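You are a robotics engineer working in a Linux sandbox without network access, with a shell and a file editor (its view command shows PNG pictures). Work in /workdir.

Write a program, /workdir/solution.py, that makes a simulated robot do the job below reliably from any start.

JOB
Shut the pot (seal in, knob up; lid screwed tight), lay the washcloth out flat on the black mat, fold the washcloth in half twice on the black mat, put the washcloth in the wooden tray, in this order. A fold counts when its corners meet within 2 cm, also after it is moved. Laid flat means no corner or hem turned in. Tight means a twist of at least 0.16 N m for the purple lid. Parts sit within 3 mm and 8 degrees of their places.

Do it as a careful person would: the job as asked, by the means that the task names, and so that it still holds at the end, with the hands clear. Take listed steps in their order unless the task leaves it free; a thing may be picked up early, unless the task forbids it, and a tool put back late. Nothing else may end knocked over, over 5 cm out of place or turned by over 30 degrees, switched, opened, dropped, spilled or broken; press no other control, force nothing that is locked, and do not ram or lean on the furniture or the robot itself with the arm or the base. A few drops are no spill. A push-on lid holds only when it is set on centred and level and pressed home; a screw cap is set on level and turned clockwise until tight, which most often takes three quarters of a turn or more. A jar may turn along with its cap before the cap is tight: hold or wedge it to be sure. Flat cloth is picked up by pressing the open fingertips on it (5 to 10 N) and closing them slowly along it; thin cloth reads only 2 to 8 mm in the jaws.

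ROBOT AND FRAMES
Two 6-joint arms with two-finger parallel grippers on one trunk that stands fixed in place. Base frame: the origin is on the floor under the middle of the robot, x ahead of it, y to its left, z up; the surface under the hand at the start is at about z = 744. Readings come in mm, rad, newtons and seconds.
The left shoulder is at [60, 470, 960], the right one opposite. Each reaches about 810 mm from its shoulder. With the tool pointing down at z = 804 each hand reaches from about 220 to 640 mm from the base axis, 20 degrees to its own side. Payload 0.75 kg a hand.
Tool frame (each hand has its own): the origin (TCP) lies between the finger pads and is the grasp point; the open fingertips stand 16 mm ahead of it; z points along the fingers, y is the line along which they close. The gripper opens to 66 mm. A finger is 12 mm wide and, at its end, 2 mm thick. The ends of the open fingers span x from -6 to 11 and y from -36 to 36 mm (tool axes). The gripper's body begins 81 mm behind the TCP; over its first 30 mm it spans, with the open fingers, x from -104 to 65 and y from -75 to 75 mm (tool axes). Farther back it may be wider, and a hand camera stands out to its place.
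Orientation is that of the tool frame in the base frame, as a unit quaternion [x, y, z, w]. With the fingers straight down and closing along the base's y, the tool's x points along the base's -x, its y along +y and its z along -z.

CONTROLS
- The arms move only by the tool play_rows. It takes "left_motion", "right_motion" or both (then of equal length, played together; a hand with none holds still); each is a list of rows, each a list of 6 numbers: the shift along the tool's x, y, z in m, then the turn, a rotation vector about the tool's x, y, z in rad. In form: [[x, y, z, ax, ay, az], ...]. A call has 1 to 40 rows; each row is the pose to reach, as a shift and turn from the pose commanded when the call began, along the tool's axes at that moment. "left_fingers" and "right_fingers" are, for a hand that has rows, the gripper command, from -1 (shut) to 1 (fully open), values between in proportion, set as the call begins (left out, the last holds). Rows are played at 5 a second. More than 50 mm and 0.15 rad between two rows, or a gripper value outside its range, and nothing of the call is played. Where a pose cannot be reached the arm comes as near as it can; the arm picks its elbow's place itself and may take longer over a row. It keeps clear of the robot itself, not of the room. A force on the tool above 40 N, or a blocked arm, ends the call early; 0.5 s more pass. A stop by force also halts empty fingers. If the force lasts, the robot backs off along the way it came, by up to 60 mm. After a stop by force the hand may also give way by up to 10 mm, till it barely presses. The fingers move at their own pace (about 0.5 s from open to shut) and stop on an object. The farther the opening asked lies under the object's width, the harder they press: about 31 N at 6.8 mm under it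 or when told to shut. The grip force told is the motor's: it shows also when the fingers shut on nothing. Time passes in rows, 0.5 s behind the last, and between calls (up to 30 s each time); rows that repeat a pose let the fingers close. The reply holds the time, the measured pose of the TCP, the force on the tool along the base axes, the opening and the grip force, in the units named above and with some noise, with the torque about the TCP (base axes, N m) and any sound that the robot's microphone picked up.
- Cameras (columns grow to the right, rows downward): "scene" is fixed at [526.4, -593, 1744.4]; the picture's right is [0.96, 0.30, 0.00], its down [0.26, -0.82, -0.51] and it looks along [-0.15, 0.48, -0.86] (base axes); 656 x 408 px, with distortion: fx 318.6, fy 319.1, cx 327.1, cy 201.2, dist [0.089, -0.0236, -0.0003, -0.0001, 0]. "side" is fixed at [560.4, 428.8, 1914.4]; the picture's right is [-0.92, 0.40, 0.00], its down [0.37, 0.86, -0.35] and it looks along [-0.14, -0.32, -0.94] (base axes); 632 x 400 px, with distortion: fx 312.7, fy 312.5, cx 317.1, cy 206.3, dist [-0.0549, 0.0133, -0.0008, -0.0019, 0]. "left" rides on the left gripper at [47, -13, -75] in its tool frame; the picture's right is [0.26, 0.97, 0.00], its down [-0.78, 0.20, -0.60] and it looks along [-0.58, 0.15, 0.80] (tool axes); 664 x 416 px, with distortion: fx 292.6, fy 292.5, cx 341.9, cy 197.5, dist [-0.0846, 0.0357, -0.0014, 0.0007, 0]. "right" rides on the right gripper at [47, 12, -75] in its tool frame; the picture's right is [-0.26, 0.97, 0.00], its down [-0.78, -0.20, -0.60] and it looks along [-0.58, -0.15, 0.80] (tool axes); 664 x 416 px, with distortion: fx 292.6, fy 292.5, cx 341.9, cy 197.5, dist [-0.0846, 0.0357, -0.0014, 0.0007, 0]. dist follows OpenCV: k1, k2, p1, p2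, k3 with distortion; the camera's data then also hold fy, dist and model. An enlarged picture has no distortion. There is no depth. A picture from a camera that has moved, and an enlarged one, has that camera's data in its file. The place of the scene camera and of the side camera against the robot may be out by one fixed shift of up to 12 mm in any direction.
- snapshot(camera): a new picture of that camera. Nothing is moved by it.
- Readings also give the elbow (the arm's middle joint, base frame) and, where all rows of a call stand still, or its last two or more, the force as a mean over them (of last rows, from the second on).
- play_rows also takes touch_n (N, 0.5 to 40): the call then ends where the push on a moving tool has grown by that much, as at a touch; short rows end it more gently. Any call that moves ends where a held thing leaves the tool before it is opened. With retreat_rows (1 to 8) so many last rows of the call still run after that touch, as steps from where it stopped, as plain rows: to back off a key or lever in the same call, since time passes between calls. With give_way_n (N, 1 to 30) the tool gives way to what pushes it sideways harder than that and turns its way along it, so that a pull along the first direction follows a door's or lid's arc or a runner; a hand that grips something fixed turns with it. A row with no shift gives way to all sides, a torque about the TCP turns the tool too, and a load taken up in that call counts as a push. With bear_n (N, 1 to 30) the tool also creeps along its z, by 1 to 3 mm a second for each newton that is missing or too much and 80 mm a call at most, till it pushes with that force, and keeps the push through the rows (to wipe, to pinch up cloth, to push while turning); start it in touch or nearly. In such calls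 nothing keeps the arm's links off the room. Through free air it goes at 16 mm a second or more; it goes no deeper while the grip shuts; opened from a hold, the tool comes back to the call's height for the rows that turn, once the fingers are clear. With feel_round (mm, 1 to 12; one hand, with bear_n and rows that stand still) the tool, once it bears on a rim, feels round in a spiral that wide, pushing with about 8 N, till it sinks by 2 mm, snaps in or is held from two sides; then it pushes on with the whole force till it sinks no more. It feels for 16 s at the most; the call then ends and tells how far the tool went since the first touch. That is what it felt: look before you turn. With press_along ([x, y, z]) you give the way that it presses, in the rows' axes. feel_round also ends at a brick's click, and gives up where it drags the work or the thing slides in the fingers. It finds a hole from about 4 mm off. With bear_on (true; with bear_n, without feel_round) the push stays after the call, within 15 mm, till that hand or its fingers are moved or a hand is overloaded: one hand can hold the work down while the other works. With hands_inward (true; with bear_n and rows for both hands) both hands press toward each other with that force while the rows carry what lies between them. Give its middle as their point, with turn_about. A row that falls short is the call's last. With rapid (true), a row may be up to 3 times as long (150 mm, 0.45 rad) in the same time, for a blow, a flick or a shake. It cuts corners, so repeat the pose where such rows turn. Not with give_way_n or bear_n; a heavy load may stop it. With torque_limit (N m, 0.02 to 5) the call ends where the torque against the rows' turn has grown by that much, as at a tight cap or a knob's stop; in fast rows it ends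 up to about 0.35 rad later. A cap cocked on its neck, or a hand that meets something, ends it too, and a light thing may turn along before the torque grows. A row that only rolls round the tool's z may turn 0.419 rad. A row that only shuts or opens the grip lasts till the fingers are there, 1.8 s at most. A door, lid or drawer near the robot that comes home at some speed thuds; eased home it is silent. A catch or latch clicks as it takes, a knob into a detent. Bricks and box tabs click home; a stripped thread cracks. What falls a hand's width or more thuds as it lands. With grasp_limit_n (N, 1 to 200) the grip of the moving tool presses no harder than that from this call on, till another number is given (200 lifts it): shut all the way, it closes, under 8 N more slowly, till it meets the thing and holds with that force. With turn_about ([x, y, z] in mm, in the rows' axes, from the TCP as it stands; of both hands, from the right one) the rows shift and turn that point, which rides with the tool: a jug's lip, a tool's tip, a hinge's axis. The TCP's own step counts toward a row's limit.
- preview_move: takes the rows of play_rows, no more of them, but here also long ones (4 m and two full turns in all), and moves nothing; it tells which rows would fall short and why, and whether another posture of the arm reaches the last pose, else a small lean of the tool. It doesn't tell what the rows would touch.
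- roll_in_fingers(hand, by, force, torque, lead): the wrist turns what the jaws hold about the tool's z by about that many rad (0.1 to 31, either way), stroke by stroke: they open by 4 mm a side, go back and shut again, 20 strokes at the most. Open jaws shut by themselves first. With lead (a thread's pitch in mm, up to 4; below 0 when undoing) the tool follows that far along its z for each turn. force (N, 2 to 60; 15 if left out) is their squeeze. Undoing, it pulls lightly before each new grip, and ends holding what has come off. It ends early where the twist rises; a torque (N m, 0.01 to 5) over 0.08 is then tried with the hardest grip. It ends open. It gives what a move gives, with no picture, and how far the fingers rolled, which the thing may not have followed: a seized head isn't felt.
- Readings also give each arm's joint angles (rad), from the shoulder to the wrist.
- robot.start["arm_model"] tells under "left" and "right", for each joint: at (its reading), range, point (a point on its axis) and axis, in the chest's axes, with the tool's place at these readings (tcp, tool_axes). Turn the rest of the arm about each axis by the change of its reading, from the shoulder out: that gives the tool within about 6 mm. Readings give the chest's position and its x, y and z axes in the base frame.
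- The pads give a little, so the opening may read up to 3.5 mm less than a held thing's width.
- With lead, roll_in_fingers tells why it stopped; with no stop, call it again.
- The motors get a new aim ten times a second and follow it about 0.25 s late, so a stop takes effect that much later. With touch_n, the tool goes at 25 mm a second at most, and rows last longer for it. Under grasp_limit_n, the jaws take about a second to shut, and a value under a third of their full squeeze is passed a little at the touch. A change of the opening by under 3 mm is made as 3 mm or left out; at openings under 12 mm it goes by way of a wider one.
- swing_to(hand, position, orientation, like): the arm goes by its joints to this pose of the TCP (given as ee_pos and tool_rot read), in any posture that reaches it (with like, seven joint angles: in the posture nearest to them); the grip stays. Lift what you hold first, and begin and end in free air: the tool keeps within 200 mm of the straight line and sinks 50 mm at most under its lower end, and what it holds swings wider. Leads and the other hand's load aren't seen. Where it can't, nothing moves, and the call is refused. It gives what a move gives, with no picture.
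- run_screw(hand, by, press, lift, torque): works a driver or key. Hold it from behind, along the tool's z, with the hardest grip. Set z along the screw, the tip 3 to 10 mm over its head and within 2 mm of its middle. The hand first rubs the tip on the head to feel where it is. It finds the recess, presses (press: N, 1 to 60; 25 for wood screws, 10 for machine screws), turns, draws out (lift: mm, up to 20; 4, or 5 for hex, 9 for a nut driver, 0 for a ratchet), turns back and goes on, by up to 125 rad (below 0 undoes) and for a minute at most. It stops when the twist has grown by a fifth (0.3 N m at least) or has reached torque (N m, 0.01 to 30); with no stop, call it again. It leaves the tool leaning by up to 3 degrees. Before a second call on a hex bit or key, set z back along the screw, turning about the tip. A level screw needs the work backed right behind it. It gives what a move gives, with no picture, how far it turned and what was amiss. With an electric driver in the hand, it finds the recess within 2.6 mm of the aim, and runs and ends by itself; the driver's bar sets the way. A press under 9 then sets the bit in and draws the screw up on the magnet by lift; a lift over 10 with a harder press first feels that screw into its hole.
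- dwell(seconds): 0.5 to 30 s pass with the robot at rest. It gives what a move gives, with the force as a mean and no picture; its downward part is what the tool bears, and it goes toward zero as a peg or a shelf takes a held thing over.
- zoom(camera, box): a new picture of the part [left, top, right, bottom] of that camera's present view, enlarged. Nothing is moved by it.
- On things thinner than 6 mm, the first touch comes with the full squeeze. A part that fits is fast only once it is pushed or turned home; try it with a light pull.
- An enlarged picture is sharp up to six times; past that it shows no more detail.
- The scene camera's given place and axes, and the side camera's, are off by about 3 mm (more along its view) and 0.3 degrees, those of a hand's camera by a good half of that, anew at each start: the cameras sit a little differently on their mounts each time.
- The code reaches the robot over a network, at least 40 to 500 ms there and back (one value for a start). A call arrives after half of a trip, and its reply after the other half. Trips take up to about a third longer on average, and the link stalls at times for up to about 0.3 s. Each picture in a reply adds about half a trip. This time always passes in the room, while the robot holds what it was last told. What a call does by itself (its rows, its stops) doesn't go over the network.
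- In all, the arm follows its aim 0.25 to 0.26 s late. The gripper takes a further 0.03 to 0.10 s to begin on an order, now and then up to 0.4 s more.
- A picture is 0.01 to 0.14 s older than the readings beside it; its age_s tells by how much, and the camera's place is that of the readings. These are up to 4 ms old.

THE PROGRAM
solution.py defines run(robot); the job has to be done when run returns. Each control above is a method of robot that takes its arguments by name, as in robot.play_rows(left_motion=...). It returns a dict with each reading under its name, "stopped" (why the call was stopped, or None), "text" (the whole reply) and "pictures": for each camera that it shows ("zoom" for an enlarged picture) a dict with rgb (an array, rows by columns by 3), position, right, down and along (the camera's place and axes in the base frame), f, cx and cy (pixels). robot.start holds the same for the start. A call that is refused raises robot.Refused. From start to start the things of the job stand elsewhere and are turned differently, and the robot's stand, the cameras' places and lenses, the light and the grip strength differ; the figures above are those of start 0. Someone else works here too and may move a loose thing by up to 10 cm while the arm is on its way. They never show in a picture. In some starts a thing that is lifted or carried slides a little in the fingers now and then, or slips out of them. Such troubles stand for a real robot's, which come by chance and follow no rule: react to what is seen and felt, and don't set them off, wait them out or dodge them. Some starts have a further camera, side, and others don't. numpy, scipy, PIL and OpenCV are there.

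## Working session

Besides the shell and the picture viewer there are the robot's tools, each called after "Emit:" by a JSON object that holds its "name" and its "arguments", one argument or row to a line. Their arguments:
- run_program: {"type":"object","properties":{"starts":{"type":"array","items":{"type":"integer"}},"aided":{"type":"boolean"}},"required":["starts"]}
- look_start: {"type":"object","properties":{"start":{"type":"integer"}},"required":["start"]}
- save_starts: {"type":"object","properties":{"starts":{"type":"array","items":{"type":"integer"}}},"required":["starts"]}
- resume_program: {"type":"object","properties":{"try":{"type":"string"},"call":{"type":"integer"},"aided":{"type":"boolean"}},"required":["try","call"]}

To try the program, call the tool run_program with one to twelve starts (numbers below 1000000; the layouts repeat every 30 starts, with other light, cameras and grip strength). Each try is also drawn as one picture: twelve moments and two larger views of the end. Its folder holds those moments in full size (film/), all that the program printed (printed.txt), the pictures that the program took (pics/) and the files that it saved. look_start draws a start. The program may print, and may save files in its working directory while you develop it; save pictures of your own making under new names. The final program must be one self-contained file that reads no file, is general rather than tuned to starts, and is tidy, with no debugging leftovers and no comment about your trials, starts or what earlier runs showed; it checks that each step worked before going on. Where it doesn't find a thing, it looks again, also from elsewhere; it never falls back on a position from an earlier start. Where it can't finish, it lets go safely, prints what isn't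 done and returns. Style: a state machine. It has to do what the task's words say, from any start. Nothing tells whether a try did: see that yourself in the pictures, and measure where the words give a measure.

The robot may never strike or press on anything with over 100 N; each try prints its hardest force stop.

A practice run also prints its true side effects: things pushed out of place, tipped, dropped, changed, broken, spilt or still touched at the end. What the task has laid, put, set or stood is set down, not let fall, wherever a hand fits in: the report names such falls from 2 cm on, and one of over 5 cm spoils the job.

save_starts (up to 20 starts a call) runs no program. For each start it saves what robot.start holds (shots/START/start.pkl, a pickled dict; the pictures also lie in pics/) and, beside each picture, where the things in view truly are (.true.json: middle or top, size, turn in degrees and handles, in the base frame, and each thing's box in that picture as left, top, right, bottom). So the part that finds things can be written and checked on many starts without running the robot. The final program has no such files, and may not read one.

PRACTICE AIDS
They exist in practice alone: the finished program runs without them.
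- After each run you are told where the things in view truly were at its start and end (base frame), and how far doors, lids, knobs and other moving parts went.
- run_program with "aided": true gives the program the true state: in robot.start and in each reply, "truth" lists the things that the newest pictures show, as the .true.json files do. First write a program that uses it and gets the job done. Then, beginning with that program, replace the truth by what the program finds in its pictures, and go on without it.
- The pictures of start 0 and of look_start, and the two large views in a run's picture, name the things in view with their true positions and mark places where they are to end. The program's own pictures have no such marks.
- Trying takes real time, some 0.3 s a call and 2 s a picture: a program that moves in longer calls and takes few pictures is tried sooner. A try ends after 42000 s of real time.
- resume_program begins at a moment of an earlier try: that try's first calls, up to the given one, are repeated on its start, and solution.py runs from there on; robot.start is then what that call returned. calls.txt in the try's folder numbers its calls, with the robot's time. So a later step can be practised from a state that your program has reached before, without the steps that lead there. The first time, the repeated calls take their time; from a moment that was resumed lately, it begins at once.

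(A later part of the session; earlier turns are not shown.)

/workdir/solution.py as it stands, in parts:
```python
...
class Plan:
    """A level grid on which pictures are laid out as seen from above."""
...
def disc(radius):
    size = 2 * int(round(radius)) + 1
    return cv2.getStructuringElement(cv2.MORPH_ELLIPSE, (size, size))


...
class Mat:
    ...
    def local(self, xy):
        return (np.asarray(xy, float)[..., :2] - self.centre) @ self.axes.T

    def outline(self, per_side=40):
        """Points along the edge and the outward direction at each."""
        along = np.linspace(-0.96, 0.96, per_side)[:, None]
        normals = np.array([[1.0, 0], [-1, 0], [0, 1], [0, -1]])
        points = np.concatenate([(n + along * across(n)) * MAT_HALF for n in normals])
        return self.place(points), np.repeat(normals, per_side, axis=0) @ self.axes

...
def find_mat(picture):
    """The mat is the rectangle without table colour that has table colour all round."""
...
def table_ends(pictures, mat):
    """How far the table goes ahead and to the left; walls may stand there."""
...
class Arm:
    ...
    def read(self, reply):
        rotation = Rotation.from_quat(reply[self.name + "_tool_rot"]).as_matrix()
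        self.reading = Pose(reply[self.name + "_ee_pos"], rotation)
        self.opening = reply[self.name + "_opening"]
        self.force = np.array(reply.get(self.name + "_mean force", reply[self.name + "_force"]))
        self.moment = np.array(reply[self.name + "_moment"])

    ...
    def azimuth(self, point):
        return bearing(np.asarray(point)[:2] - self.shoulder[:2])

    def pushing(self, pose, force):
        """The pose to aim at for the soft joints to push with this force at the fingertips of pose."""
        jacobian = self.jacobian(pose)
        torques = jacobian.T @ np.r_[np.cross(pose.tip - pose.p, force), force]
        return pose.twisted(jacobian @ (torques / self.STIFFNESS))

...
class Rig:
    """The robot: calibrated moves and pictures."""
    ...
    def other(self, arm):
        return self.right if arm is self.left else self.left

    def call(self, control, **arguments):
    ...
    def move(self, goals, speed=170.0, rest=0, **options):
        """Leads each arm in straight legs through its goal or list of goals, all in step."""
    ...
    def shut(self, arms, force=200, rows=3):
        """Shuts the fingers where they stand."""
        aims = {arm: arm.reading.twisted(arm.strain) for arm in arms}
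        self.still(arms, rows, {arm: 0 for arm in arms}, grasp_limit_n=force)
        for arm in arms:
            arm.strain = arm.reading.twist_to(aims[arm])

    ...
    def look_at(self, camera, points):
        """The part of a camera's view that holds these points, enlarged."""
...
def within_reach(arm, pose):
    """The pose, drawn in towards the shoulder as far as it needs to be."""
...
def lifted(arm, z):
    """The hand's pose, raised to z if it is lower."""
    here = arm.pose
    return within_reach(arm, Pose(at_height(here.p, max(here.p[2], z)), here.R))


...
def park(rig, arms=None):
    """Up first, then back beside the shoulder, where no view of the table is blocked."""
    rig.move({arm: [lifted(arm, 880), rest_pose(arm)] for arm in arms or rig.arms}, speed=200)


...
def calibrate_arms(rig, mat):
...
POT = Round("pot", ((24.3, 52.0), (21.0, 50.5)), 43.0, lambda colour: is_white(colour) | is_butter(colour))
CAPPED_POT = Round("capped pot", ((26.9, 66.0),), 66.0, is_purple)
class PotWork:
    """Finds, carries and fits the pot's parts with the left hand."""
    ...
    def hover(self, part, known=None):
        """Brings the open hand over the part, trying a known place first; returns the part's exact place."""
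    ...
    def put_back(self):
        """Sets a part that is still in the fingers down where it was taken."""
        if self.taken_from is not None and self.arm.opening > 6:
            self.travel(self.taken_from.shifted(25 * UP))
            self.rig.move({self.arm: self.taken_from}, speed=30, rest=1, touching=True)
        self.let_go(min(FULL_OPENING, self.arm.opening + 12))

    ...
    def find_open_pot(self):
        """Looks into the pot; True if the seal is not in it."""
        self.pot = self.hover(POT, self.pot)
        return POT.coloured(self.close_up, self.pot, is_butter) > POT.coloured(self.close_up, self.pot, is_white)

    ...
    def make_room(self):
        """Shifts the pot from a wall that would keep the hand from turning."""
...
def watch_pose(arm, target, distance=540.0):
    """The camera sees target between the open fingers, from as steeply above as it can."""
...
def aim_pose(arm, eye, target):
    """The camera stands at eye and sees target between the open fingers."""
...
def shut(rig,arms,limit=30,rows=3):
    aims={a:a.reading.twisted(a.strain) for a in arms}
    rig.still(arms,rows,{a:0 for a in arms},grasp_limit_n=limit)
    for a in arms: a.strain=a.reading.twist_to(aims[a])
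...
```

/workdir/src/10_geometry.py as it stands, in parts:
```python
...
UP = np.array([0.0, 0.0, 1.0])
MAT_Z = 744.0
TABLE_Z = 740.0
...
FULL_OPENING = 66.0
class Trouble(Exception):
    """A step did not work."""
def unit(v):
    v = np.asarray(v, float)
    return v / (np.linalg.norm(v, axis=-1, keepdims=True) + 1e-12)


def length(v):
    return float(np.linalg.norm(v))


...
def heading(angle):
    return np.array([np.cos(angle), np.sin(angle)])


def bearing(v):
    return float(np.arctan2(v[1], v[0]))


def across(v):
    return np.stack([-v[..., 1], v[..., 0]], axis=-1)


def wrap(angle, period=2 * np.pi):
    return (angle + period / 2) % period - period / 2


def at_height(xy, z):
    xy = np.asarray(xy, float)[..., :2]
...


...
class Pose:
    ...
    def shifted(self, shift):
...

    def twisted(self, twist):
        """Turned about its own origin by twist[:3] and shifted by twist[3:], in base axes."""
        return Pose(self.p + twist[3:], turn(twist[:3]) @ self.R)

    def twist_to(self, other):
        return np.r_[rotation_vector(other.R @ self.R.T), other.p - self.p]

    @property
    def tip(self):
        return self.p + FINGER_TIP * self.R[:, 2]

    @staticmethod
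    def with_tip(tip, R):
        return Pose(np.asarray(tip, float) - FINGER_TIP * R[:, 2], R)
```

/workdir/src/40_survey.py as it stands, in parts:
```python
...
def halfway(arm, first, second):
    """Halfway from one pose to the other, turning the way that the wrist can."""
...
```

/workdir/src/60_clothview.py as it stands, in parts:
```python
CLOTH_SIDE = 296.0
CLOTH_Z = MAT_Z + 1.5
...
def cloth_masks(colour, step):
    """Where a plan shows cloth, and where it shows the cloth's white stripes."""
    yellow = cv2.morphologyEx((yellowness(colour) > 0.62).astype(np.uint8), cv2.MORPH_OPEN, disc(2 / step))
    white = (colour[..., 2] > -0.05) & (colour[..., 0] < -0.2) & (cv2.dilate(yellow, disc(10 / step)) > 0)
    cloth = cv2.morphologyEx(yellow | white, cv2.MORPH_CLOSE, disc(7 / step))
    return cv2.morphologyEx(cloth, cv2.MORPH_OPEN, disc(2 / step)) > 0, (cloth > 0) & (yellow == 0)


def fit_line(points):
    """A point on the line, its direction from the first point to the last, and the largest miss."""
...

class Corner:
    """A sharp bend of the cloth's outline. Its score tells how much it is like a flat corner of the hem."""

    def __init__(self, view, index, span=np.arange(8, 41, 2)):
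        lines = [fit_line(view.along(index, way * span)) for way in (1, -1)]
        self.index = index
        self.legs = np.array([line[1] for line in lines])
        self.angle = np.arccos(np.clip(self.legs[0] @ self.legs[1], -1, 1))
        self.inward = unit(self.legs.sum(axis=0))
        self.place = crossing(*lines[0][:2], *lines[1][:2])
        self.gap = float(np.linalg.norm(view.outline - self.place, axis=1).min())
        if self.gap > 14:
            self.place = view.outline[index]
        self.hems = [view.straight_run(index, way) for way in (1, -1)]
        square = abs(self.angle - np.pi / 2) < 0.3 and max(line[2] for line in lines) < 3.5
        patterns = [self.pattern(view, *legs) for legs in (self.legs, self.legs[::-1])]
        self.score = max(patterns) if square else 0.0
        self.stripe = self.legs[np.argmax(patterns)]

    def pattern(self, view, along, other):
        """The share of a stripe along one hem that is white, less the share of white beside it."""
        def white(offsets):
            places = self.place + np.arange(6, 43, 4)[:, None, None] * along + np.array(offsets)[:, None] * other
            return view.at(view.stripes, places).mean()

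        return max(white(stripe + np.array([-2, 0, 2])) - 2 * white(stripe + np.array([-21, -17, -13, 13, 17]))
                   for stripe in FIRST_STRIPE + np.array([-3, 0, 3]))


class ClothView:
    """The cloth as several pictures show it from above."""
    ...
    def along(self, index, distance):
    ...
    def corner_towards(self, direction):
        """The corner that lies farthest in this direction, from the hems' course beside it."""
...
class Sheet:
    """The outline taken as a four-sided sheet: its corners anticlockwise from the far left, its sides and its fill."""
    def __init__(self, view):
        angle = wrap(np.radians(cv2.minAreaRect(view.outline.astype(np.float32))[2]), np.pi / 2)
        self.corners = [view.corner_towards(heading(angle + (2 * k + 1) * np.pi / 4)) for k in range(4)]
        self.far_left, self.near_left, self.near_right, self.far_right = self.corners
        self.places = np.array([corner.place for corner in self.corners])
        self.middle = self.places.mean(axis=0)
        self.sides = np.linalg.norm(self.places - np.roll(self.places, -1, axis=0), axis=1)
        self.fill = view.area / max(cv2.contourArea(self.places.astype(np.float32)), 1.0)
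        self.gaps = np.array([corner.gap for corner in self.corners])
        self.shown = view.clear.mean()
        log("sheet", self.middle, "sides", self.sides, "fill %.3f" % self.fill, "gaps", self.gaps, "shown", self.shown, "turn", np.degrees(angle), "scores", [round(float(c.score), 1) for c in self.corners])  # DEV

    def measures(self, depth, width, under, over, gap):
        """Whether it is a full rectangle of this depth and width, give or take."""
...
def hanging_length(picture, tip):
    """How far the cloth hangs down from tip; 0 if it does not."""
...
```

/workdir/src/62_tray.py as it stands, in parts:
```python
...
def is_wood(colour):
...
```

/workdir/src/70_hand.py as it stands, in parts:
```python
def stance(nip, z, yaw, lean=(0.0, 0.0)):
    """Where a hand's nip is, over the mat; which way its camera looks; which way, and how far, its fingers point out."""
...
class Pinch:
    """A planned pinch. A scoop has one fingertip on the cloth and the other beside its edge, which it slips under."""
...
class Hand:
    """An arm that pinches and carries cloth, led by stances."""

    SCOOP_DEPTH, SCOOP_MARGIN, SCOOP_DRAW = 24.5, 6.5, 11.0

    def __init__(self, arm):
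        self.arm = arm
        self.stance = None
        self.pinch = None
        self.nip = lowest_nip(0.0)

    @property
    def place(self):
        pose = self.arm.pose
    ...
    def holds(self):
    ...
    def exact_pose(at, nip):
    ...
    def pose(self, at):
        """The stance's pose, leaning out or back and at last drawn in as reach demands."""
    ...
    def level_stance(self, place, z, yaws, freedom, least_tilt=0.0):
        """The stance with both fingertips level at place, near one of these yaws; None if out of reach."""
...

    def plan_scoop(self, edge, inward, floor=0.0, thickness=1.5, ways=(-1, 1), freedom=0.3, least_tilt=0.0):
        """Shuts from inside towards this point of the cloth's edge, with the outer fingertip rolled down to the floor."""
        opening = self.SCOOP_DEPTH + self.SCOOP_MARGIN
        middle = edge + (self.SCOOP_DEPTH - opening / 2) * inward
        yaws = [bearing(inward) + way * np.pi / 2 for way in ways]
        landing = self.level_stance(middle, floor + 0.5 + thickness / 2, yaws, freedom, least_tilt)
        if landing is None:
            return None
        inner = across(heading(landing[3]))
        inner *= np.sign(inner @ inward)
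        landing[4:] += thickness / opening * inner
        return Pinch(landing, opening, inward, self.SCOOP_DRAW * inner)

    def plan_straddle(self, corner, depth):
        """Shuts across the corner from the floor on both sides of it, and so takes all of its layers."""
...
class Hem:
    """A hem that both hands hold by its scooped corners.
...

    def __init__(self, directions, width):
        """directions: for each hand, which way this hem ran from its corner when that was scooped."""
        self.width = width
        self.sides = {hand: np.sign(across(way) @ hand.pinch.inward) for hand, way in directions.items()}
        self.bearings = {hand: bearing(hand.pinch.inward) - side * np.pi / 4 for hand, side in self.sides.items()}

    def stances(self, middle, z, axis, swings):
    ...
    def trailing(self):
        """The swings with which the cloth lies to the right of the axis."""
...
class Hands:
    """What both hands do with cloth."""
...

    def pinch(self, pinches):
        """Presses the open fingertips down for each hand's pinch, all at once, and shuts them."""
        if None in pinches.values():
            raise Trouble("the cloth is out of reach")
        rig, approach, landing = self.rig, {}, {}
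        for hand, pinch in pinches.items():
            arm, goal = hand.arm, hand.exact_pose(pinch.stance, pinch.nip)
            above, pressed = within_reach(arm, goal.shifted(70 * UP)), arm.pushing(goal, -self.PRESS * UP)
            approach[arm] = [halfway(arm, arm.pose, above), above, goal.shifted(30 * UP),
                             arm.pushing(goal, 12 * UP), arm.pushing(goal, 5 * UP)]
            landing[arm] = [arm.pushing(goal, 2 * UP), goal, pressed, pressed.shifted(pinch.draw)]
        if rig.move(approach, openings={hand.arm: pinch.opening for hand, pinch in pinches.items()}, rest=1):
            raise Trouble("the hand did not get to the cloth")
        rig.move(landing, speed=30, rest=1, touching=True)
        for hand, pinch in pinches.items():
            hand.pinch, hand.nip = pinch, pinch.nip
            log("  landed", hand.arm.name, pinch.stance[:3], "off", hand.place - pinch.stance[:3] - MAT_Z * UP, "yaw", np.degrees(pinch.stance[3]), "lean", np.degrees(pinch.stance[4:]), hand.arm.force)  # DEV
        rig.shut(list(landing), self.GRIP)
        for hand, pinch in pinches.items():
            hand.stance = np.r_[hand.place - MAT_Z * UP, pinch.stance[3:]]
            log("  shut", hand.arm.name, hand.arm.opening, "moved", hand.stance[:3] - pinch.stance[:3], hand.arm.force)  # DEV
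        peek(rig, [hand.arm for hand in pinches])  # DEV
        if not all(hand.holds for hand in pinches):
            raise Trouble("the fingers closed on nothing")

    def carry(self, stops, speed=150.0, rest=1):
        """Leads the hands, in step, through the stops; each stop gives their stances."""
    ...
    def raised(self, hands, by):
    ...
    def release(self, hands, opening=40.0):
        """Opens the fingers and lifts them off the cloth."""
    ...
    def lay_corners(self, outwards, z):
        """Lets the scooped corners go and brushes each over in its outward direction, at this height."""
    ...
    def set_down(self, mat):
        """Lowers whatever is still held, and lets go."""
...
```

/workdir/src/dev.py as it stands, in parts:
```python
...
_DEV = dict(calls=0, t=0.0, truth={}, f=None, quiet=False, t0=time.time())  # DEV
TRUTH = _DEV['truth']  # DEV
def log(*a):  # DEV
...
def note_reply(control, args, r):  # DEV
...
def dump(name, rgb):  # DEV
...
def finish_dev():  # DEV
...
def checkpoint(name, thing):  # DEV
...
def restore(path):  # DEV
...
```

View /workdir/viz/a.png

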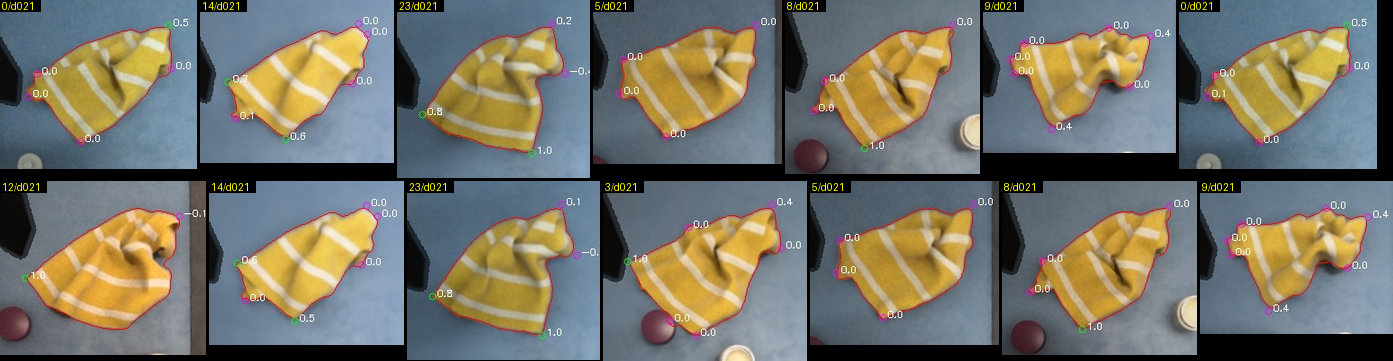

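```bash
cd /workdir && python3 - <<'E'
import re
p='src/60_clothview.py'; s=open(p).read()
s=s.replace('''    white = (colour[..., 2] > -0.05) & (colour[..., 0] < -0.2) & (cv2.dilate(yellow, disc(10 / step)) > 0)
''','''    white = (colour[..., 2] > -0.05) & (colour[..., 0] < -0.2) & ~is_wood(colour)
    white &= cv2.dilate(yellow, disc(10 / step)) > 0
''')
s=s.replace('''class Corner:
    """A sharp bend''','''class Edge:
    """A place on the cloth's outline, with the outline's course to both sides of it."""

    def __init__(self, view, index):
        tangent = unit(view.along(index, 16) - view.along(index, -16))
        self.place, self.legs, self.inward = view.along(index, 0), np.array([tangent, -tangent]), across(tangent)


class Corner:
    """A sharp bend''')
s=s.replace('''    @property
    def true_corners(self):''','''    def find_again(self, spot):
        """The place of an edge or corner from another view, by where its legs lie here; None if they do not."""
        if not self.found:
            return None
        offsets, normals, misses = self.outline[self.clear] - spot.place, across(spot.legs), []
        for leg, normal in zip(spot.legs, normals):
            beside = (offsets @ normal)[(np.abs(offsets @ leg - 34) < 18) & (np.abs(offsets @ normal) < 13)]
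            if len(beside) < 5:
                return None
            misses.append(np.median(beside))
        return spot.place + np.linalg.lstsq(normals, misses, rcond=0.3)[0]

    @property
    def true_corners(self):''')
s=s.replace('''        self.stripe = self.legs[np.argmax(patterns)]

''','''        self.striped = int(np.argmax(patterns))

    def leg_towards(self, place):
        return int(np.argmax(self.legs @ (place[:2] - self.place)))

''')
s=s.replace('''    """A sharp bend of the cloth's outline. Its score tells how much it is like a flat corner of the hem."""
''','''    """A sharp bend of the cloth's outline.

    Its score tells how much it is like a flat corner of the hem, striped which leg the stripes run along,
    and gap how much of its tip is missing."""
''')
s=s.replace('''        self.middle = self.places.mean(axis=0)
''','''        self.middle, self.turn = self.places.mean(axis=0), angle
''')
open(p,'w').write(s)

p='src/70_hand.py'; s=open(p).read()
old=s[s.index('    def pinch(self, pinches):'):s.index('        rig.move(landing, speed=30')]
new='''    def hover(self, pinches):
        """Brings each open hand over the place of its pinch."""
        if None in pinches.values():
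            raise Trouble("the cloth is out of reach")
        paths = {}
        for hand, pinch in pinches.items():
            above = within_reach(hand.arm, hand.exact_pose(pinch.stance, pinch.nip).shifted(70 * UP))
            paths[hand.arm] = [halfway(hand.arm, hand.arm.pose, above), above]
        if self.rig.move(paths, openings={arm: FULL_OPENING for arm in paths}, rest=2):
            raise Trouble("the hand did not get to the cloth")

    def land(self, pinches):
        """Presses the open fingertips down for each hand's pinch, all at once."""
        if None in pinches.values():
            raise Trouble("the cloth is out of reach")
        approach, landing = {}, {}
        for hand, pinch in pinches.items():
            arm, goal = hand.arm, hand.exact_pose(pinch.stance, pinch.nip)
            pressed = arm.pushing(goal, -self.PRESS * UP)
            approach[arm] = [goal.shifted(30 * UP), arm.pushing(goal, 12 * UP), arm.pushing(goal, 5 * UP)]
            landing[arm] = [arm.pushing(goal, 2 * UP), goal, pressed, pressed.shifted(pinch.draw)]
        if (self.rig.move(approach, openings={hand.arm: pinch.opening for hand, pinch in pinches.items()}, rest=1)
                or self.rig.move(landing, speed=30, rest=1, touching=True)):
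            raise Trouble("the hand did not get to the cloth")

    def pinch(self, pinches):
        """Lands the fingertips and shuts them."""
        self.land(pinches)
'''
s=s.replace(old,new)
s=s.replace('''        rig.move(landing, speed=30, rest=1, touching=True)
''','')
s=s.replace("rig.shut(list(landing), self.GRIP)","self.rig.shut([hand.arm for hand in pinches], self.GRIP)")
s=s.replace("peek(rig, [hand.arm","peek(self.rig, [hand.arm")
s=s.replace('''    SCOOP_DEPTH, SCOOP_MARGIN, SCOOP_DRAW = 24.5, 6.5, 11.0
''','''    SCOOP_DEPTH, SCOOP_MARGIN, SCOOP_DRAW = 24.5, 6.5, 11.0
    INSET = SCOOP_DEPTH / np.sqrt(2)
''')
s=s.replace('''    def plan_scoop(self, edge, inward, floor=0.0, thickness=1.5, ways=(-1, 1), freedom=0.3, least_tilt=0.0):
        """Shuts from inside towards this point of the cloth's edge, with the outer fingertip rolled down to the floor."""
        opening = self.SCOOP_DEPTH + self.SCOOP_MARGIN
        middle = edge + (self.SCOOP_DEPTH - opening / 2) * inward
''','''    def plan_scoop(self, spot, floor=0.0, thickness=1.5, ways=(-1, 1), freedom=0.3, least_tilt=0.0):
        """Shuts across this spot of the cloth's outline, with the outer fingertip rolled down to the floor."""
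        opening, inward = self.SCOOP_DEPTH + self.SCOOP_MARGIN, spot.inward
        middle = spot.place + (self.SCOOP_DEPTH - opening / 2) * inward
''')
open(p,'w').write(s)
E
cat > src/75_cloth.py <<'E'
class ClothWork:
    """Spreads, folds and stows the cloth."""

    LEFTWARDS = np.pi / 2
    # How far the hands are from the tail of a cloth that they pull taut before folding it, and how high.
    PULL_SPAN, PULL_Z = 241.0, 110.0
    # Heights over the shares of the way across a fold.
    HIGH_ARC = ((0.35, 135), (0.6, 115), (0.82, 72), (0.95, 35))
    LOW_ARC = ((0.35, 112), (0.6, 78), (0.78, 40), (0.9, 22))

    def __init__(self, rig, mat, pot):
        self.rig, self.mat, self.pot = rig, mat, pot
        self.hands = Hands(rig)
        self.left, self.right = self.hands.both
        self.view = self.sheet = self.hem = self.tail = self.tray = None
        self.hanging = 0.0
        self.tried = []

    def see(self, cameras, centre, half, z=CLOTH_Z):
        """The cloth round centre, as these cameras show it from where they are."""
        plan = Plan(centre, half, 1.0 if np.max(half) < 160 else 1.5)
        box = at_height(plan.xy[::10, ::10].reshape(-1, 2), z)
        view = ClothView(plan, [self.rig.look_at(camera, box) for camera in cameras], z)
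        log_cloth(self.rig)  # DEV
        return view

    def watch(self, hands, centre, half, z=CLOTH_Z):
        """The cloth round centre, seen from above by these hands and by the scene camera."""
        arms = [hand.arm for hand in hands]
        self.rig.move({arm: [lifted(arm, 860), halfway(arm, lifted(arm, 860), watch_pose(arm, centre)),
                             watch_pose(arm, centre)] for arm in arms},
                      speed=200, rest=2, openings={arm: FULL_OPENING for arm in arms})
        view = self.see([arm.name for arm in arms] + ["scene"], centre, half, z)
        if not view.found:
            raise Trouble("the cloth is not where it was")
        return view

    def locate(self):
        """Where the cloth lies, roughly."""
        park(self.rig)
        scene = self.rig.look("scene")
        self.mat = find_mat(scene) or self.mat
        plan = Plan(self.mat.place([30, 0]), [280, 620], 3)
        view = ClothView(plan, [scene])
        for arm, side in ((self.rig.left, 380), (self.rig.right, -380), (self.rig.left, 0)):
            if not view.found:
                self.rig.move({arm: watch_pose(arm, self.mat.place([0, side]))}, speed=200, rest=2)
                view = ClothView(plan, [self.rig.look(arm.name)])
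        if not view.found:
            raise Trouble("the cloth was not found")
        return view.middle

    def look(self, centre=None, half=260):
        centre = self.locate() if centre is None else centre
        hands = [hand for hand in self.hands.both if hand.arm.side * centre[1] > -200]
        self.view = self.watch(hands, centre, half)
        self.sheet = Sheet(self.view)

    def floor(self, place):
        """The height of what the cloth lies on there, over the mat's."""
        if self.tray is not None and (np.abs(self.tray.local(place)) < TRAY_HALF).all():
            return TRAY_FLOOR_Z - MAT_Z
        return 0.0 if self.mat.holds(place) else TABLE_Z - MAT_Z

    def take(self, spots, plan, z=CLOTH_Z):
        """Pinches each hand's spot as plan(hand, spot) tells, after a close look at it."""
        self.hands.hover({hand: plan(hand, spot) for hand, spot in spots.items()})
        for hand, spot in spots.items():
            place = self.see([hand.arm.name], spot.place + 20 * spot.inward, 75, z).find_again(spot)
            log("  close look", hand.arm.name, spot.place, None if place is None else place - spot.place, corner_error(self.rig, spot.place), None if place is None else corner_error(self.rig, place))  # DEV
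            if place is None:
                raise Trouble("the cloth is not where it was")
            spot.place = place
        self.hands.pinch({hand: plan(hand, spot) for hand, spot in spots.items()})

    def edges(self):
        """Places to pick the cloth up by. Best is a hem beside a corner: it then hangs with one corner lowest."""
        view, choices = self.view, []
        for corner in view.true_corners:
            for way, run in zip((1, -1), corner.hems):
                if run >= 60:
                    distance = min(run - 15, 75)
                    choices.append((400 + 50 * corner.score + distance, corner.index + way * distance // 2))
        for index in range(0, len(view.outline), 8):
            beside = view.along(index, np.arange(-24, 25, 4))
            if view.clear[index] and all(length(corner.place - beside[6]) > 35 for corner in view.corners):
                choices.append((length(beside[6] - view.middle) - 12 * fit_line(beside)[2], index))
        edges = [Edge(view, index) for _, index in sorted(choices, reverse=True)]
        return [edge for edge in edges if length(edge.place - self.pot[:2]) > 75
                and all(length(edge.place - place) > 25 for place in self.tried[-3:])]

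    def pick_up(self, hand):
        """Takes the cloth by an edge and lifts it clear; False if the hand reaches none."""
        def plan(hand, edge):
            return hand.plan_scoop(edge, self.floor(edge.place), freedom=0.4)

        edge = next((edge for edge in self.edges() if plan(hand, edge) is not None), None)
        if edge is None:
            return False
        self.tried.append(edge.place)
        park(self.rig, [self.rig.other(hand.arm)])
        self.take({hand: edge}, plan)
        self.hands.carry([self.hands.raised([hand], 60), {hand: stance(self.view.middle, 400, hand.stance[3])}], 180)
        return True

    def fetch(self):
        """Brings a cloth that only the right hand reaches back onto the mat."""
        hand = self.right
        if not self.pick_up(hand):
            raise Trouble("the cloth is out of reach")
        self.hands.carry([{hand: stance(self.mat.place(place), z, 0.6)}
                          for place, z in (((-60, 120), 400), ((-70, 100), 280), ((-120, -120), 20))])
        self.hands.release([hand])

    @property
    def drag_start(self):
        return np.array([np.clip(self.mat.centre[0] - 220, 265, 330), max(self.mat.centre[1] - 190, -130)])

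    def trail(self):
        """Lets the cloth in the left hand hang and drags it over the mat, so that its lowest corner trails flat.

        Returns whether it hung long enough to be stretched between that corner and the hand."""
        hand, eye = self.left, self.rig.right
        place = self.mat.place([-110, 40])
        self.hands.carry([{hand: stance(place, 450, hand.arm.azimuth(place))}], 180)
        self.rig.move({eye: aim_pose(eye, eye.shoulder + [230, 40, -10], hand.place - 260 * UP)}, speed=200, rest=2)
        self.hanging = hanging_length(self.rig.look(eye.name), hand.place)
        log("HANG", self.hanging, hang_truth(self.rig, hand.place))  # DEV
        if self.hanging < 120:
            raise Trouble("the cloth does not hang from the hand")
        park(self.rig, [eye])
        long = self.hanging > 295
        start, yaw, h = self.drag_start + [0, 0 if long else 90], hand.stance[3], self.hanging

        def dragged(distance, z):
            return {hand: stance(start + distance * heading(np.pi / 4), z, yaw)}

        self.hands.carry([dragged(0, h + 30)], 180, rest=3)
        self.hands.carry([dragged(130, h - 45), dragged(h + 70, 90), dragged(h + 110, 20)])
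        return long

    def stretch(self):
        """Takes the trailing corner too and drags the cloth sideways on, so that a neighbouring corner trails."""
        head = self.left.place[:2]
        view = self.watch([self.right], head - (self.hanging - 70) * heading(np.pi / 4), 190)
        self.tail = max(view.true_corners, key=lambda corner: length(corner.place - head), default=None)
        if self.tail is None or length(self.tail.place - head) < self.hanging - 45:
            raise Trouble("no corner trails flat")
        self.take({self.right: self.tail},
                  lambda hand, corner: hand.plan_scoop(corner, self.floor(corner.place), ways=(-1,), freedom=0.4))
        span = self.left.stance[:2] - self.right.stance[:2]
        width, turned = max(length(span), self.hanging - 20), self.LEFTWARDS - bearing(span)
        yaws = {hand: hand.stance[3] + turned for hand in self.hands.both}

        def dragged(distance, z):
            return {hand: stance([self.drag_start[0] + distance, self.mat.centre[1] - 10 + hand.arm.side * width / 2],
                                 z, yaw) for hand, yaw in yaws.items()}

        self.hands.carry([self.hands.raised(yaws, 180), dragged(0, 280)], rest=4)
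        self.hands.carry([dragged(120, 185), dragged(300, 70), dragged(340, 20)])
        self.hands.release([self.left])

    def take_neighbour(self):
        """Takes the corner that now trails; the stripes tell which hem joins it to the right hand's."""
        held = self.right.place[:2]
        view = self.watch([self.left], held + [-170, 150], 200)
        corners = [corner for corner in view.true_corners if abs(length(corner.place - held) - 278) < 28
                   and (corner.legs @ unit(held - corner.place)).max() > 0.9]
        if not corners:
            raise Trouble("no second corner trails flat")
        corner = min(corners, key=lambda corner: corner.place[0])
        leg = corner.leg_towards(held)
        tail_leg = self.tail.striped if leg == corner.striped else 1 - self.tail.striped
        self.take({self.left: corner},
                  lambda hand, corner: hand.plan_scoop(corner, self.floor(corner.place), ways=(-1,), freedom=0.4))
        self.hem = Hem({self.left: corner.legs[leg], self.right: self.tail.legs[tail_leg]})

    def take_hem(self):
        """Takes two neighbouring corners of a cloth that lies nearly open; False if there are none within reach."""
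        def plan(hand, corner):
            return hand.plan_scoop(corner, self.floor(corner.place), ways=(-hand.arm.side,))

        pairs = [(a, b) for a in self.view.true_corners for b in self.view.true_corners
                 if 235 < length(a.place - b.place) < CLOTH_SIDE + 15 and abs(bearing(a.place - b.place) - 1.57) < 1.1
                 and (a.inward + b.inward) @ across(a.place - b.place) < 0
                 and plan(self.left, a) is not None and plan(self.right, b) is not None]
        if not pairs:
            return False
        a, b = min(pairs, key=lambda pair: pair[0].place[0] + pair[1].place[0])
        self.take({self.left: a, self.right: b}, plan)
        self.hem = Hem({self.left: a.legs[a.leg_towards(b.place)], self.right: b.legs[b.leg_towards(a.place)]})
        return True

    @property
    def flat_place(self):
        """Where the middle of the open cloth is to lie: on the mat, and within both hands' reach for the folds."""
        return np.maximum(self.mat.centre - [37, 55], [478, -25])

    def lay(self):
        """Lets the cloth hang by its hem and draws it flat over the mat, towards the robot."""
        hem, (x, y) = self.hem, self.flat_place
        near = x - CLOTH_SIDE / 2 + Hand.INSET
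        far = min(near + 370, 745)

        def at(x, z, swings=Hem.HANGING):
            return hem.stances(np.array([x, y]), z, self.LEFTWARDS, swings)

        self.hands.carry([self.hands.raised(self.hands.both, 120), at(x, 310), at(far, 320)], rest=5)
        show_hands(self.rig, "hem", 200)  # DEV
        self.hands.carry([at(far - 10, 280), at(far - 80, 235), at(near + 50, 55, hem.trailing()),
                          at(near, 8, hem.trailing())], 130)
        self.hands.lay_corners({hand: unit([-1, hand.arm.side]) for hand in self.hands.both}, 5)
        self.look(self.flat_place, 210)

    @property
    def lies_open(self):
        """Whether the cloth lies open on the mat, square to the robot, but for the tips of its corners."""
        return (self.sheet.measures(CLOTH_SIDE, CLOTH_SIDE, 16, 12, 24) and abs(self.sheet.turn) < 0.25
                and all(self.mat.holds(place, -3) for place in self.sheet.places)
                and length(self.sheet.middle - self.flat_place) < 60)

    def raised_tips(self):
        return [corner for corner in self.sheet.corners if corner.gap > 8]

    def iron(self):
        """Presses the raised tips of the corners flat."""
        for hand in self.hands.both:
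            for corner in self.raised_tips():
                if hand.arm.side * (corner.place[1] - self.sheet.middle[1]) > 0:
                    strokes = [hand.level_stance(corner.place + depth * corner.inward, 1.5,
                                                 [bearing(corner.inward), bearing(-corner.inward)], 1.0)
                               for depth in (28, 12)]
                    for stroke in strokes:
                        if stroke is not None:
                            self.hands.hover({hand: Pinch(stroke, 0)})
                            self.hands.land({hand: Pinch(stroke, 0)})
                    self.hands.release([hand], 0)
        self.look(self.sheet.middle, 210)

    def swing_over(self, ends, arc, speed):
        starts = {hand: hand.stance for hand in ends}
        stops = [{hand: starts[hand] + share * (ends[hand] - starts[hand]) for hand in ends} for share, _ in arc]
        for stop, (_, z) in zip(stops, arc):
            for at in stop.values():
                at[2] = z
        self.hands.carry(stops + [ends], speed, rest=2)

    def fold_once(self):
        """Takes the near corners, pulls the cloth taut towards the robot and lays them on the far ones."""
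        sheet, hands = self.sheet, self.hands
        spots = {self.left: sheet.near_left, self.right: sheet.near_right}
        self.take(spots, lambda hand, corner: hand.plan_scoop(corner, ways=(-hand.arm.side,)))
        span = self.left.stance[:2] - self.right.stance[:2]
        hem = Hem({self.left: -span, self.right: span}, length(span))
        tail = np.array([max(self.mat.centre[0] - 55, 470), self.flat_place[1]])
        hands.carry([hands.raised(spots, 25), hem.stances(tail - [self.PULL_SPAN, 0], self.PULL_Z, self.LEFTWARDS,
                                                          Hem.HANGING - 0.12)], 100, rest=2)
        view = self.see(["scene"], tail - [30, 0], [110, 220])
        if not view.found:
            raise Trouble("the cloth is not where it was")
        ends = [view.corner_towards([1, side]).place for side in (1, -1)]
        log("  tail", ends, [corner_error(self.rig, end) for end in ends])  # DEV
        if abs(length(ends[0] - ends[1]) - CLOTH_SIDE) > 20:
            raise Trouble("the far hem does not lie straight")
        axis = bearing(ends[0] - ends[1])
        ahead = heading(axis - np.pi / 2)
        middle = (ends[0] + ends[1]) / 2
        self.swing_over(hem.stances(middle - Hand.INSET * ahead, 8, axis, Hem.TURNED_OVER), self.HIGH_ARC, 110)
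        log_cloth(self.rig, True)  # DEV
        hands.lay_corners({hand: heading(axis - np.pi / 2 + hand.arm.side * np.pi / 4) for hand in spots}, 6)
        self.look(middle - CLOTH_SIDE / 4 * ahead, [140, 210])
        if not self.sheet.measures(CLOTH_SIDE / 2, CLOTH_SIDE, 16, 18, 20):
            raise Trouble("the first fold is not neat")

    def fold_twice(self):
        """Takes both corners of the left end, pulls the cloth taut and lays them on the right end.

        The right hand, nearer the robot, leans back so that the hands have room side by side."""
        sheet, hands, left, right = self.sheet, self.hands, self.left, self.right
        spots = {left: sheet.far_left, right: sheet.near_left}
        self.take(spots, lambda hand, corner: hand.plan_scoop(corner, thickness=2.2, ways=(1,),
                                                              least_tilt=0.5 * (hand is right)), CLOTH_Z + 2)
        span = left.stance[:2] - right.stance[:2]
        hem = Hem({left: -span, right: span}, length(span))
        tail = np.array([(left.stance[0] + right.stance[0]) / 2, -70 - max(sheet.far_left.place[0] - 485, 0) * 0.7])
        pulled = hem.stances(tail + [0, self.PULL_SPAN], self.PULL_Z, 0.0, {left: Hem.HANGING, right: Hem.HANGING - 0.2})
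        pulled[right][4:] = 0.8 * heading(0.7)
        hands.carry([hands.raised(spots, 25), pulled], 100, rest=2)
        view = self.see(["scene"], tail + [20, 30], [140, 90], CLOTH_Z + 1)
        if not view.found:
            raise Trouble("the cloth is not where it was")
        corner = view.corner_towards([1, -1])
        log("  tail", corner.place, np.degrees(bearing(corner.inward)), corner_error(self.rig, corner.place))  # DEV
        axis = wrap(bearing(-corner.inward) + np.pi / 4)
        if abs(axis) > 0.35:
            raise Trouble("the right end does not lie straight")
        middle = corner.place + Hand.SCOOP_DEPTH * corner.inward - hem.width / 2 * heading(axis)
        ends = hem.stances(middle, 10, axis, {left: Hem.TURNED_OVER, right: Hem.TURNED_OVER - 0.28})
        ends[right][4:] = 0.65 * heading(0.1)
        self.swing_over(ends, self.LOW_ARC, 100)
        log_cloth(self.rig, True)  # DEV
        hands.lay_corners({left: heading(axis - np.pi / 4), right: heading(axis - 3 * np.pi / 4)}, 12)
        self.look(corner.place + CLOTH_SIDE / np.sqrt(8) * corner.inward, 140)
        if not self.lies_folded:
            raise Trouble("the second fold is not neat")

    @property
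    def lies_folded(self):
        return self.sheet.measures(CLOTH_SIDE / 2, CLOTH_SIDE / 2, 22, 22, 20)

    def find_tray(self):
        pictures = [self.rig.look("scene")]
        if self.right.pinch is None:
            arm = self.rig.right
            self.rig.move({arm: watch_pose(arm, self.mat.place([20, -380]))}, speed=200, rest=2)
            pictures.append(self.rig.look(arm.name))
        return find_tray(pictures, self.mat)

    def stow(self):
        """Takes all four layers by their open corner and draws the folded cloth into the tray."""
        hand, hands = self.right, self.hands
        park(self.rig, [self.rig.left])
        self.tray = self.find_tray()
        if self.tray is None:
            raise Trouble("the tray was not found")
        self.take({hand: self.sheet.far_right}, lambda hand, corner: hand.plan_straddle(corner, 21), CLOTH_Z + 4)
        first = hand.stance
        hands.carry([hands.raised([hand], 30)], 60)
        hands.carry([{hand: first + [-15, 15, 110, 0, 0, 0]}, {hand: first + [-40, 40, 225, 0, 0, 0]}], 130)
        tray = self.find_tray()
        if tray is not None and length(tray.centre - self.tray.centre) > 20:
            self.tray = tray
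        yaw = wrap(self.tray.yaw, np.pi / 2) - np.pi / 4

        def at(distance, z):
            return {hand: stance(self.tray.centre + distance * heading(yaw), z, yaw)}

        hands.carry([at(-130, 245), at(-125, 200)], 130, rest=3)
        hands.carry([at(-70, 165), at(10, 95), at(70, 35), at(85, 8)], 90, rest=2)
        hands.release([hand])

    def check_stowed(self):
        self.view = self.watch([self.right], self.tray.centre, 190, TRAY_FLOOR_Z + 4)
        self.sheet = Sheet(self.view)
        self.tray = self.find_tray() or self.tray
        if not (np.abs(self.tray.local(self.sheet.places)) < TRAY_HALF + 8).all():
            raise Trouble("the cloth does not lie within the tray")
        if not self.lies_folded:
            raise Trouble("the folds have come apart")


E
cat > src/90_main.py <<'E'
class Job:
    """The state machine. Each state does one step, checks it and returns the next state."""

    STEPS = ("shut the pot", "lay the washcloth flat", "fold the washcloth twice", "put the washcloth in the tray")
    # For each state: how often it may be entered, and the state to go on with after trouble in it.
    STATES = {
        "survey": (3, "survey"),
        "look_into_pot": (10, "look_into_pot"),
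        "insert_seal": (5, "look_into_pot"),
        "press_seal": (4, "look_into_pot"),
        "set_lid_on": (5, "set_lid_on"),
        "turn_lid": (10, "turn_lid"),
        "find_cloth": (20, "find_cloth"),
        "judge_cloth": (40, "find_cloth"),
        "trail": (16, "find_cloth"),
        "stretch": (12, "find_cloth"),
        "lay": (12, "find_cloth"),
        "iron": (10, "find_cloth"),
        "fold_once": (6, "find_cloth"),
        "fold_twice": (5, "find_cloth"),
        "stow": (4, "find_cloth"),
    }

    def __init__(self, robot):
        self.rig = Rig(robot)
        self.pot = self.cloth = None
        self.entered = dict.fromkeys(self.STATES, 0)
        self.steps_done = 0
        self.lid_turned = 0.0
        self.mends = 0

    def run(self, state="survey"):
        while state is not None and self.entered[state] < self.STATES[state][0]:
            enter_state(self, state)  # DEV
            self.entered[state] += 1
            try:
                state = getattr(self, state)()
            except Trouble as trouble:
                print(f"{state}: {trouble}")
                note_trouble(self, state, trouble)  # DEV
                self.let_go()
                state = self.STATES[state][1]
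        self.let_go()
        park(self.rig)
        left = self.STEPS[self.steps_done:]
        print("Not done: " + "; ".join(left) if left else "Done.")

    def let_go(self):
        """Sets down what the hands hold."""
        try:
            if self.cloth is not None:
                self.cloth.hands.set_down(self.cloth.mat)
            elif self.pot is not None:
                self.pot.put_back()
        except Trouble as trouble:
            print(f"letting go: {trouble}")

    def survey(self):
        rig = self.rig
        mat = find_mat(rig.first["scene"])
        if mat is None:
            park(rig)
            mat = find_mat(rig.look("scene"))
        if mat is None:
            raise Trouble("the mat was not found")
        note_mat(rig, mat)  # DEV
        if not calibrate_arms(rig, mat):
            raise Trouble("the hands' cameras do not agree on the mat")
        park(rig)
        walls = table_ends([rig.first["scene"], rig.look("scene")], mat) + [5, 22]
        log("walls", walls - mat.centre)  # DEV
        for arm in rig.arms:
            arm.walls = walls
        self.pot = PotWork(rig, mat)
        if PARAMS.get("skip_pot"): return skip_pot(self)  # DEV
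        return "look_into_pot"

    def look_into_pot(self):
        empty = self.pot.find_open_pot()
        self.pot.make_room()
        return "insert_seal" if empty else "press_seal"

    def insert_seal(self):
        self.pot.insert_seal()
        return "look_into_pot"

    def press_seal(self):
        self.pot.press_seal()
        return "set_lid_on"

    def set_lid_on(self):
        self.pot.pot = self.pot.hover(POT, self.pot.pot)
        self.pot.set_lid_on()
        return "turn_lid"

    def turn_lid(self):
        turned, resisted = self.pot.turn_lid()
        self.lid_turned += turned
        if not resisted or self.lid_turned < 1.5 * np.pi:
            return "turn_lid"
        self.steps_done = 1
        self.cloth = ClothWork(self.rig, self.pot.mat, self.pot.hover(CAPPED_POT, self.pot.pot))
        return "find_cloth"

    def find_cloth(self):
        self.steps_done = 1
        self.cloth.look()
        return "judge_cloth"

    def judge_cloth(self):
        """Picks the least that will get the cloth flat; two mends in a row that fail mean starting afresh."""
        cloth = self.cloth
        if cloth.lies_open and not cloth.raised_tips():
            self.steps_done = 2
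            return "fold_once"
        self.mends += 1
        if self.mends <= 3 and cloth.lies_open and self.mends % 2:
            return "iron"
        if self.mends <= 3 and cloth.view.area > 0.65 * CLOTH_SIDE ** 2 and cloth.take_hem():
            return "lay"
        return "trail"

    def trail(self):
        self.mends = 0
        if not self.cloth.pick_up(self.cloth.left):
            self.cloth.fetch()
        elif self.cloth.trail():
            return "stretch"
        self.let_go()
        return "find_cloth"

    def stretch(self):
        self.cloth.stretch()
        self.cloth.take_neighbour()
        return "lay"

    def lay(self):
        self.cloth.lay()
        return "judge_cloth"

    def iron(self):
        self.cloth.iron()
        return "judge_cloth"

    def fold_once(self):
        self.cloth.fold_once()
        return "fold_twice"

    def fold_twice(self):
        self.cloth.fold_twice()
        self.steps_done = 3
        return "stow"

    def stow(self):
        self.cloth.stow()
        self.cloth.check_stowed()
        self.steps_done = 4
        return None


def run(robot):
    return dev_run(robot)  # DEV
    Job(robot).run()
E
python3 - <<'E'
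p='/workdir/src/70_hand.py'; s=open(p).read()
s=s.replace("def __init__(self, directions, width):","def __init__(self, directions, width=CLOTH_SIDE - 2 * Hand.INSET + 4):")
open(p,'w').write(s)
E
cat >> src/dev.py <<'E'
PARAMS = {}  # DEV
class Halt(Exception): pass  # DEV
def true_corners(rig): return np.array(TRUTH['washcloth']['own_corners']) + rig.off  # DEV
def note_mat(rig, mat): rig.off = np.r_[mat.centre - TRUTH['black mat']['top'][:2], 0] if 'black mat' in TRUTH else np.zeros(3); log('mat', mat.centre, np.degrees(mat.yaw), 'off', rig.off)  # DEV
def corner_error(rig, p):  # DEV
    if 'washcloth' not in TRUTH: return None  # DEV
    d = p - true_corners(rig)[:, :2]; return d[np.argmin(np.linalg.norm(d, axis=1))]  # DEV
def hang_truth(rig, tip):  # DEV
    if 'washcloth' in TRUTH: c = true_corners(rig); return 'true', round(tip[2] - c[:, 2].min()), 'held at', np.sort(np.linalg.norm(c - tip, axis=1)).round()  # DEV
def log_cloth(rig, look=False):  # DEV
    if 'washcloth' not in TRUTH: return  # DEV
    if look: show_hands(rig, 'end', 90)  # DEV
    c = true_corners(rig); t = TRUTH['washcloth']; d = np.linalg.norm(c[:, None] - c, axis=2)  # DEV
    line = ('cloth', (c - [0, 0, MAT_Z]).round(0).astype(int).tolist(), 'open', t['lies_open'], 'top', t['top_z'] - MAT_Z, 'pairs %.0f all %.0f' % (min(max(d[0, 1], d[2, 3]), max(d[0, 3], d[1, 2])), d.max()))  # DEV
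    if line != _DEV.get('line'): log(*line)  # DEV
    _DEV['line'] = line  # DEV
def show_hands(rig, name, half):  # DEV
    if not PARAMS.get('peek'): return  # DEV
    box = np.array([a.pose.tip + [x * half, y * half * .5, z] for a in rig.arms for x in (-1, 1) for y in (-1, 1) for z in (MAT_Z - a.pose.tip[2], 0)])  # DEV
    dump(name, rig.look_at('scene', box).rgb)  # DEV
def peek(rig, arms):  # DEV
    if not PARAMS.get('peek'): return  # DEV
    ims = []  # DEV
    for a in arms:  # DEV
        box = np.array([a.pose.tip + a.pose.R @ [x * 20, y * 32, 0] for x in (-1, 1) for y in (-1, 1)]); ims.append(cv2.resize(rig.look_at(a.name, box).rgb, (332, 208)))  # DEV
    dump('peek', np.hstack(ims)); log_cloth(rig)  # DEV
def enter_state(job, state):  # DEV
    log('STATE', state, job.entered[state] + 1)  # DEV
    if state in ('look_into_pot', 'press_seal', 'set_lid_on', 'turn_lid') or (state == 'find_cloth' and not job.entered[state]):  # DEV
        for n in ('body butter pot', 'white seal', 'purple lid'):  # DEV
            if n in TRUTH: t = TRUTH[n]; log('  T', n[-4:], t.get('centre'), 'yaw', t.get('yaw'), 'tilt', t.get('tilt'), t.get('foot_top_z'))  # DEV
    if state in PARAMS.get('halt_at', ()) and _DEV.get('begun') or _DEV['t'] - _DEV['t_first'] > PARAMS.get('halt_time', 1e9): raise Halt(state)  # DEV
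    _DEV['begun'] = True  # DEV
    if PARAMS.get('checkpoints') and state not in ('survey', 'look_into_pot', 'press_seal'):  # DEV
        r = job.rig.call('dwell', seconds=0.5); name = '%03d_%s' % (_DEV['calls'], state); checkpoint(name, (job, state))  # DEV
        open('ck.idx', 'a').write(repr((name, r['time'], list(r['left_ee_pos']) + list(r['right_ee_pos']))) + '\n')  # DEV
def note_trouble(job, state, trouble):  # DEV
    log('TROUBLE', state, trouble)  # DEV
    if PARAMS.get('peek'): dump('trouble', job.rig.look('scene').rgb); log_cloth(job.rig)  # DEV
    if state in PARAMS.get('halt_trouble', ()): raise Halt(state)  # DEV
def skip_pot(job):  # DEV
    job.cloth = ClothWork(job.rig, job.pot.mat, np.array(TRUTH['body butter pot']['centre']) + job.rig.off); return 'find_cloth'  # DEV
def dev_run(robot):  # DEV
    import glob, os  # DEV
    _DEV['robot'] = robot; _DEV['keep'] = PARAMS.get('keep', True); s = robot.start; _DEV['t_first'] = s.get('time', 0)  # DEV
    try:  # DEV
        if s.get('time', 0) < 1:  # DEV
            note_reply('start', {}, s); _DEV['calls'] = 0; job, state = Job(robot), 'survey'  # DEV
        else:  # DEV
            here = np.r_[s['left_ee_pos'], s['right_ee_pos']]  # DEV
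            found = [(abs(t - s['time']) + np.abs(here - p).max(), os.path.dirname(f) + '/ck_%s.pkl' % n) for f in glob.glob('/workdir/runs/*/ck.idx') for n, t, p in map(eval, open(f))]  # DEV
            job, state = restore(min(found)[1]); _DEV['t'] = s['time']; log('resumed', min(found))  # DEV
        job.run(state); log('END steps', job.steps_done)  # DEV
    except Halt as h: log('HALT', h)  # DEV
    except Exception: log(traceback.format_exc()); print('EXC')  # DEV
    finally: finish_dev()  # DEV
E
cat > mk <<'E'
#!/bin/bash
# dev build: mk 'key=value, ...' [extra files]
cd /workdir; P="$1"; shift
(cat src/10_geometry.py src/dev.py src/[2-9]*.py "$@"; echo "PARAMS.update(dict($P))  # DEV") > solution.py; python3 -m py_compile solution.py
E
cat > build <<'E'
#!/bin/bash
# final build
cd /workdir; cat src/[1-9]*.py | grep -v '# DEV$' > solution.py; python3 -m py_compile solution.py; wc -l solution.py
E
chmod +x build mk
./mk 'skip_pot=1,peek=1,checkpoints=1,halt_time=260'; python3 -m pyflakes solution.py 2>/dev/null | head
```

```text
(no output)
```

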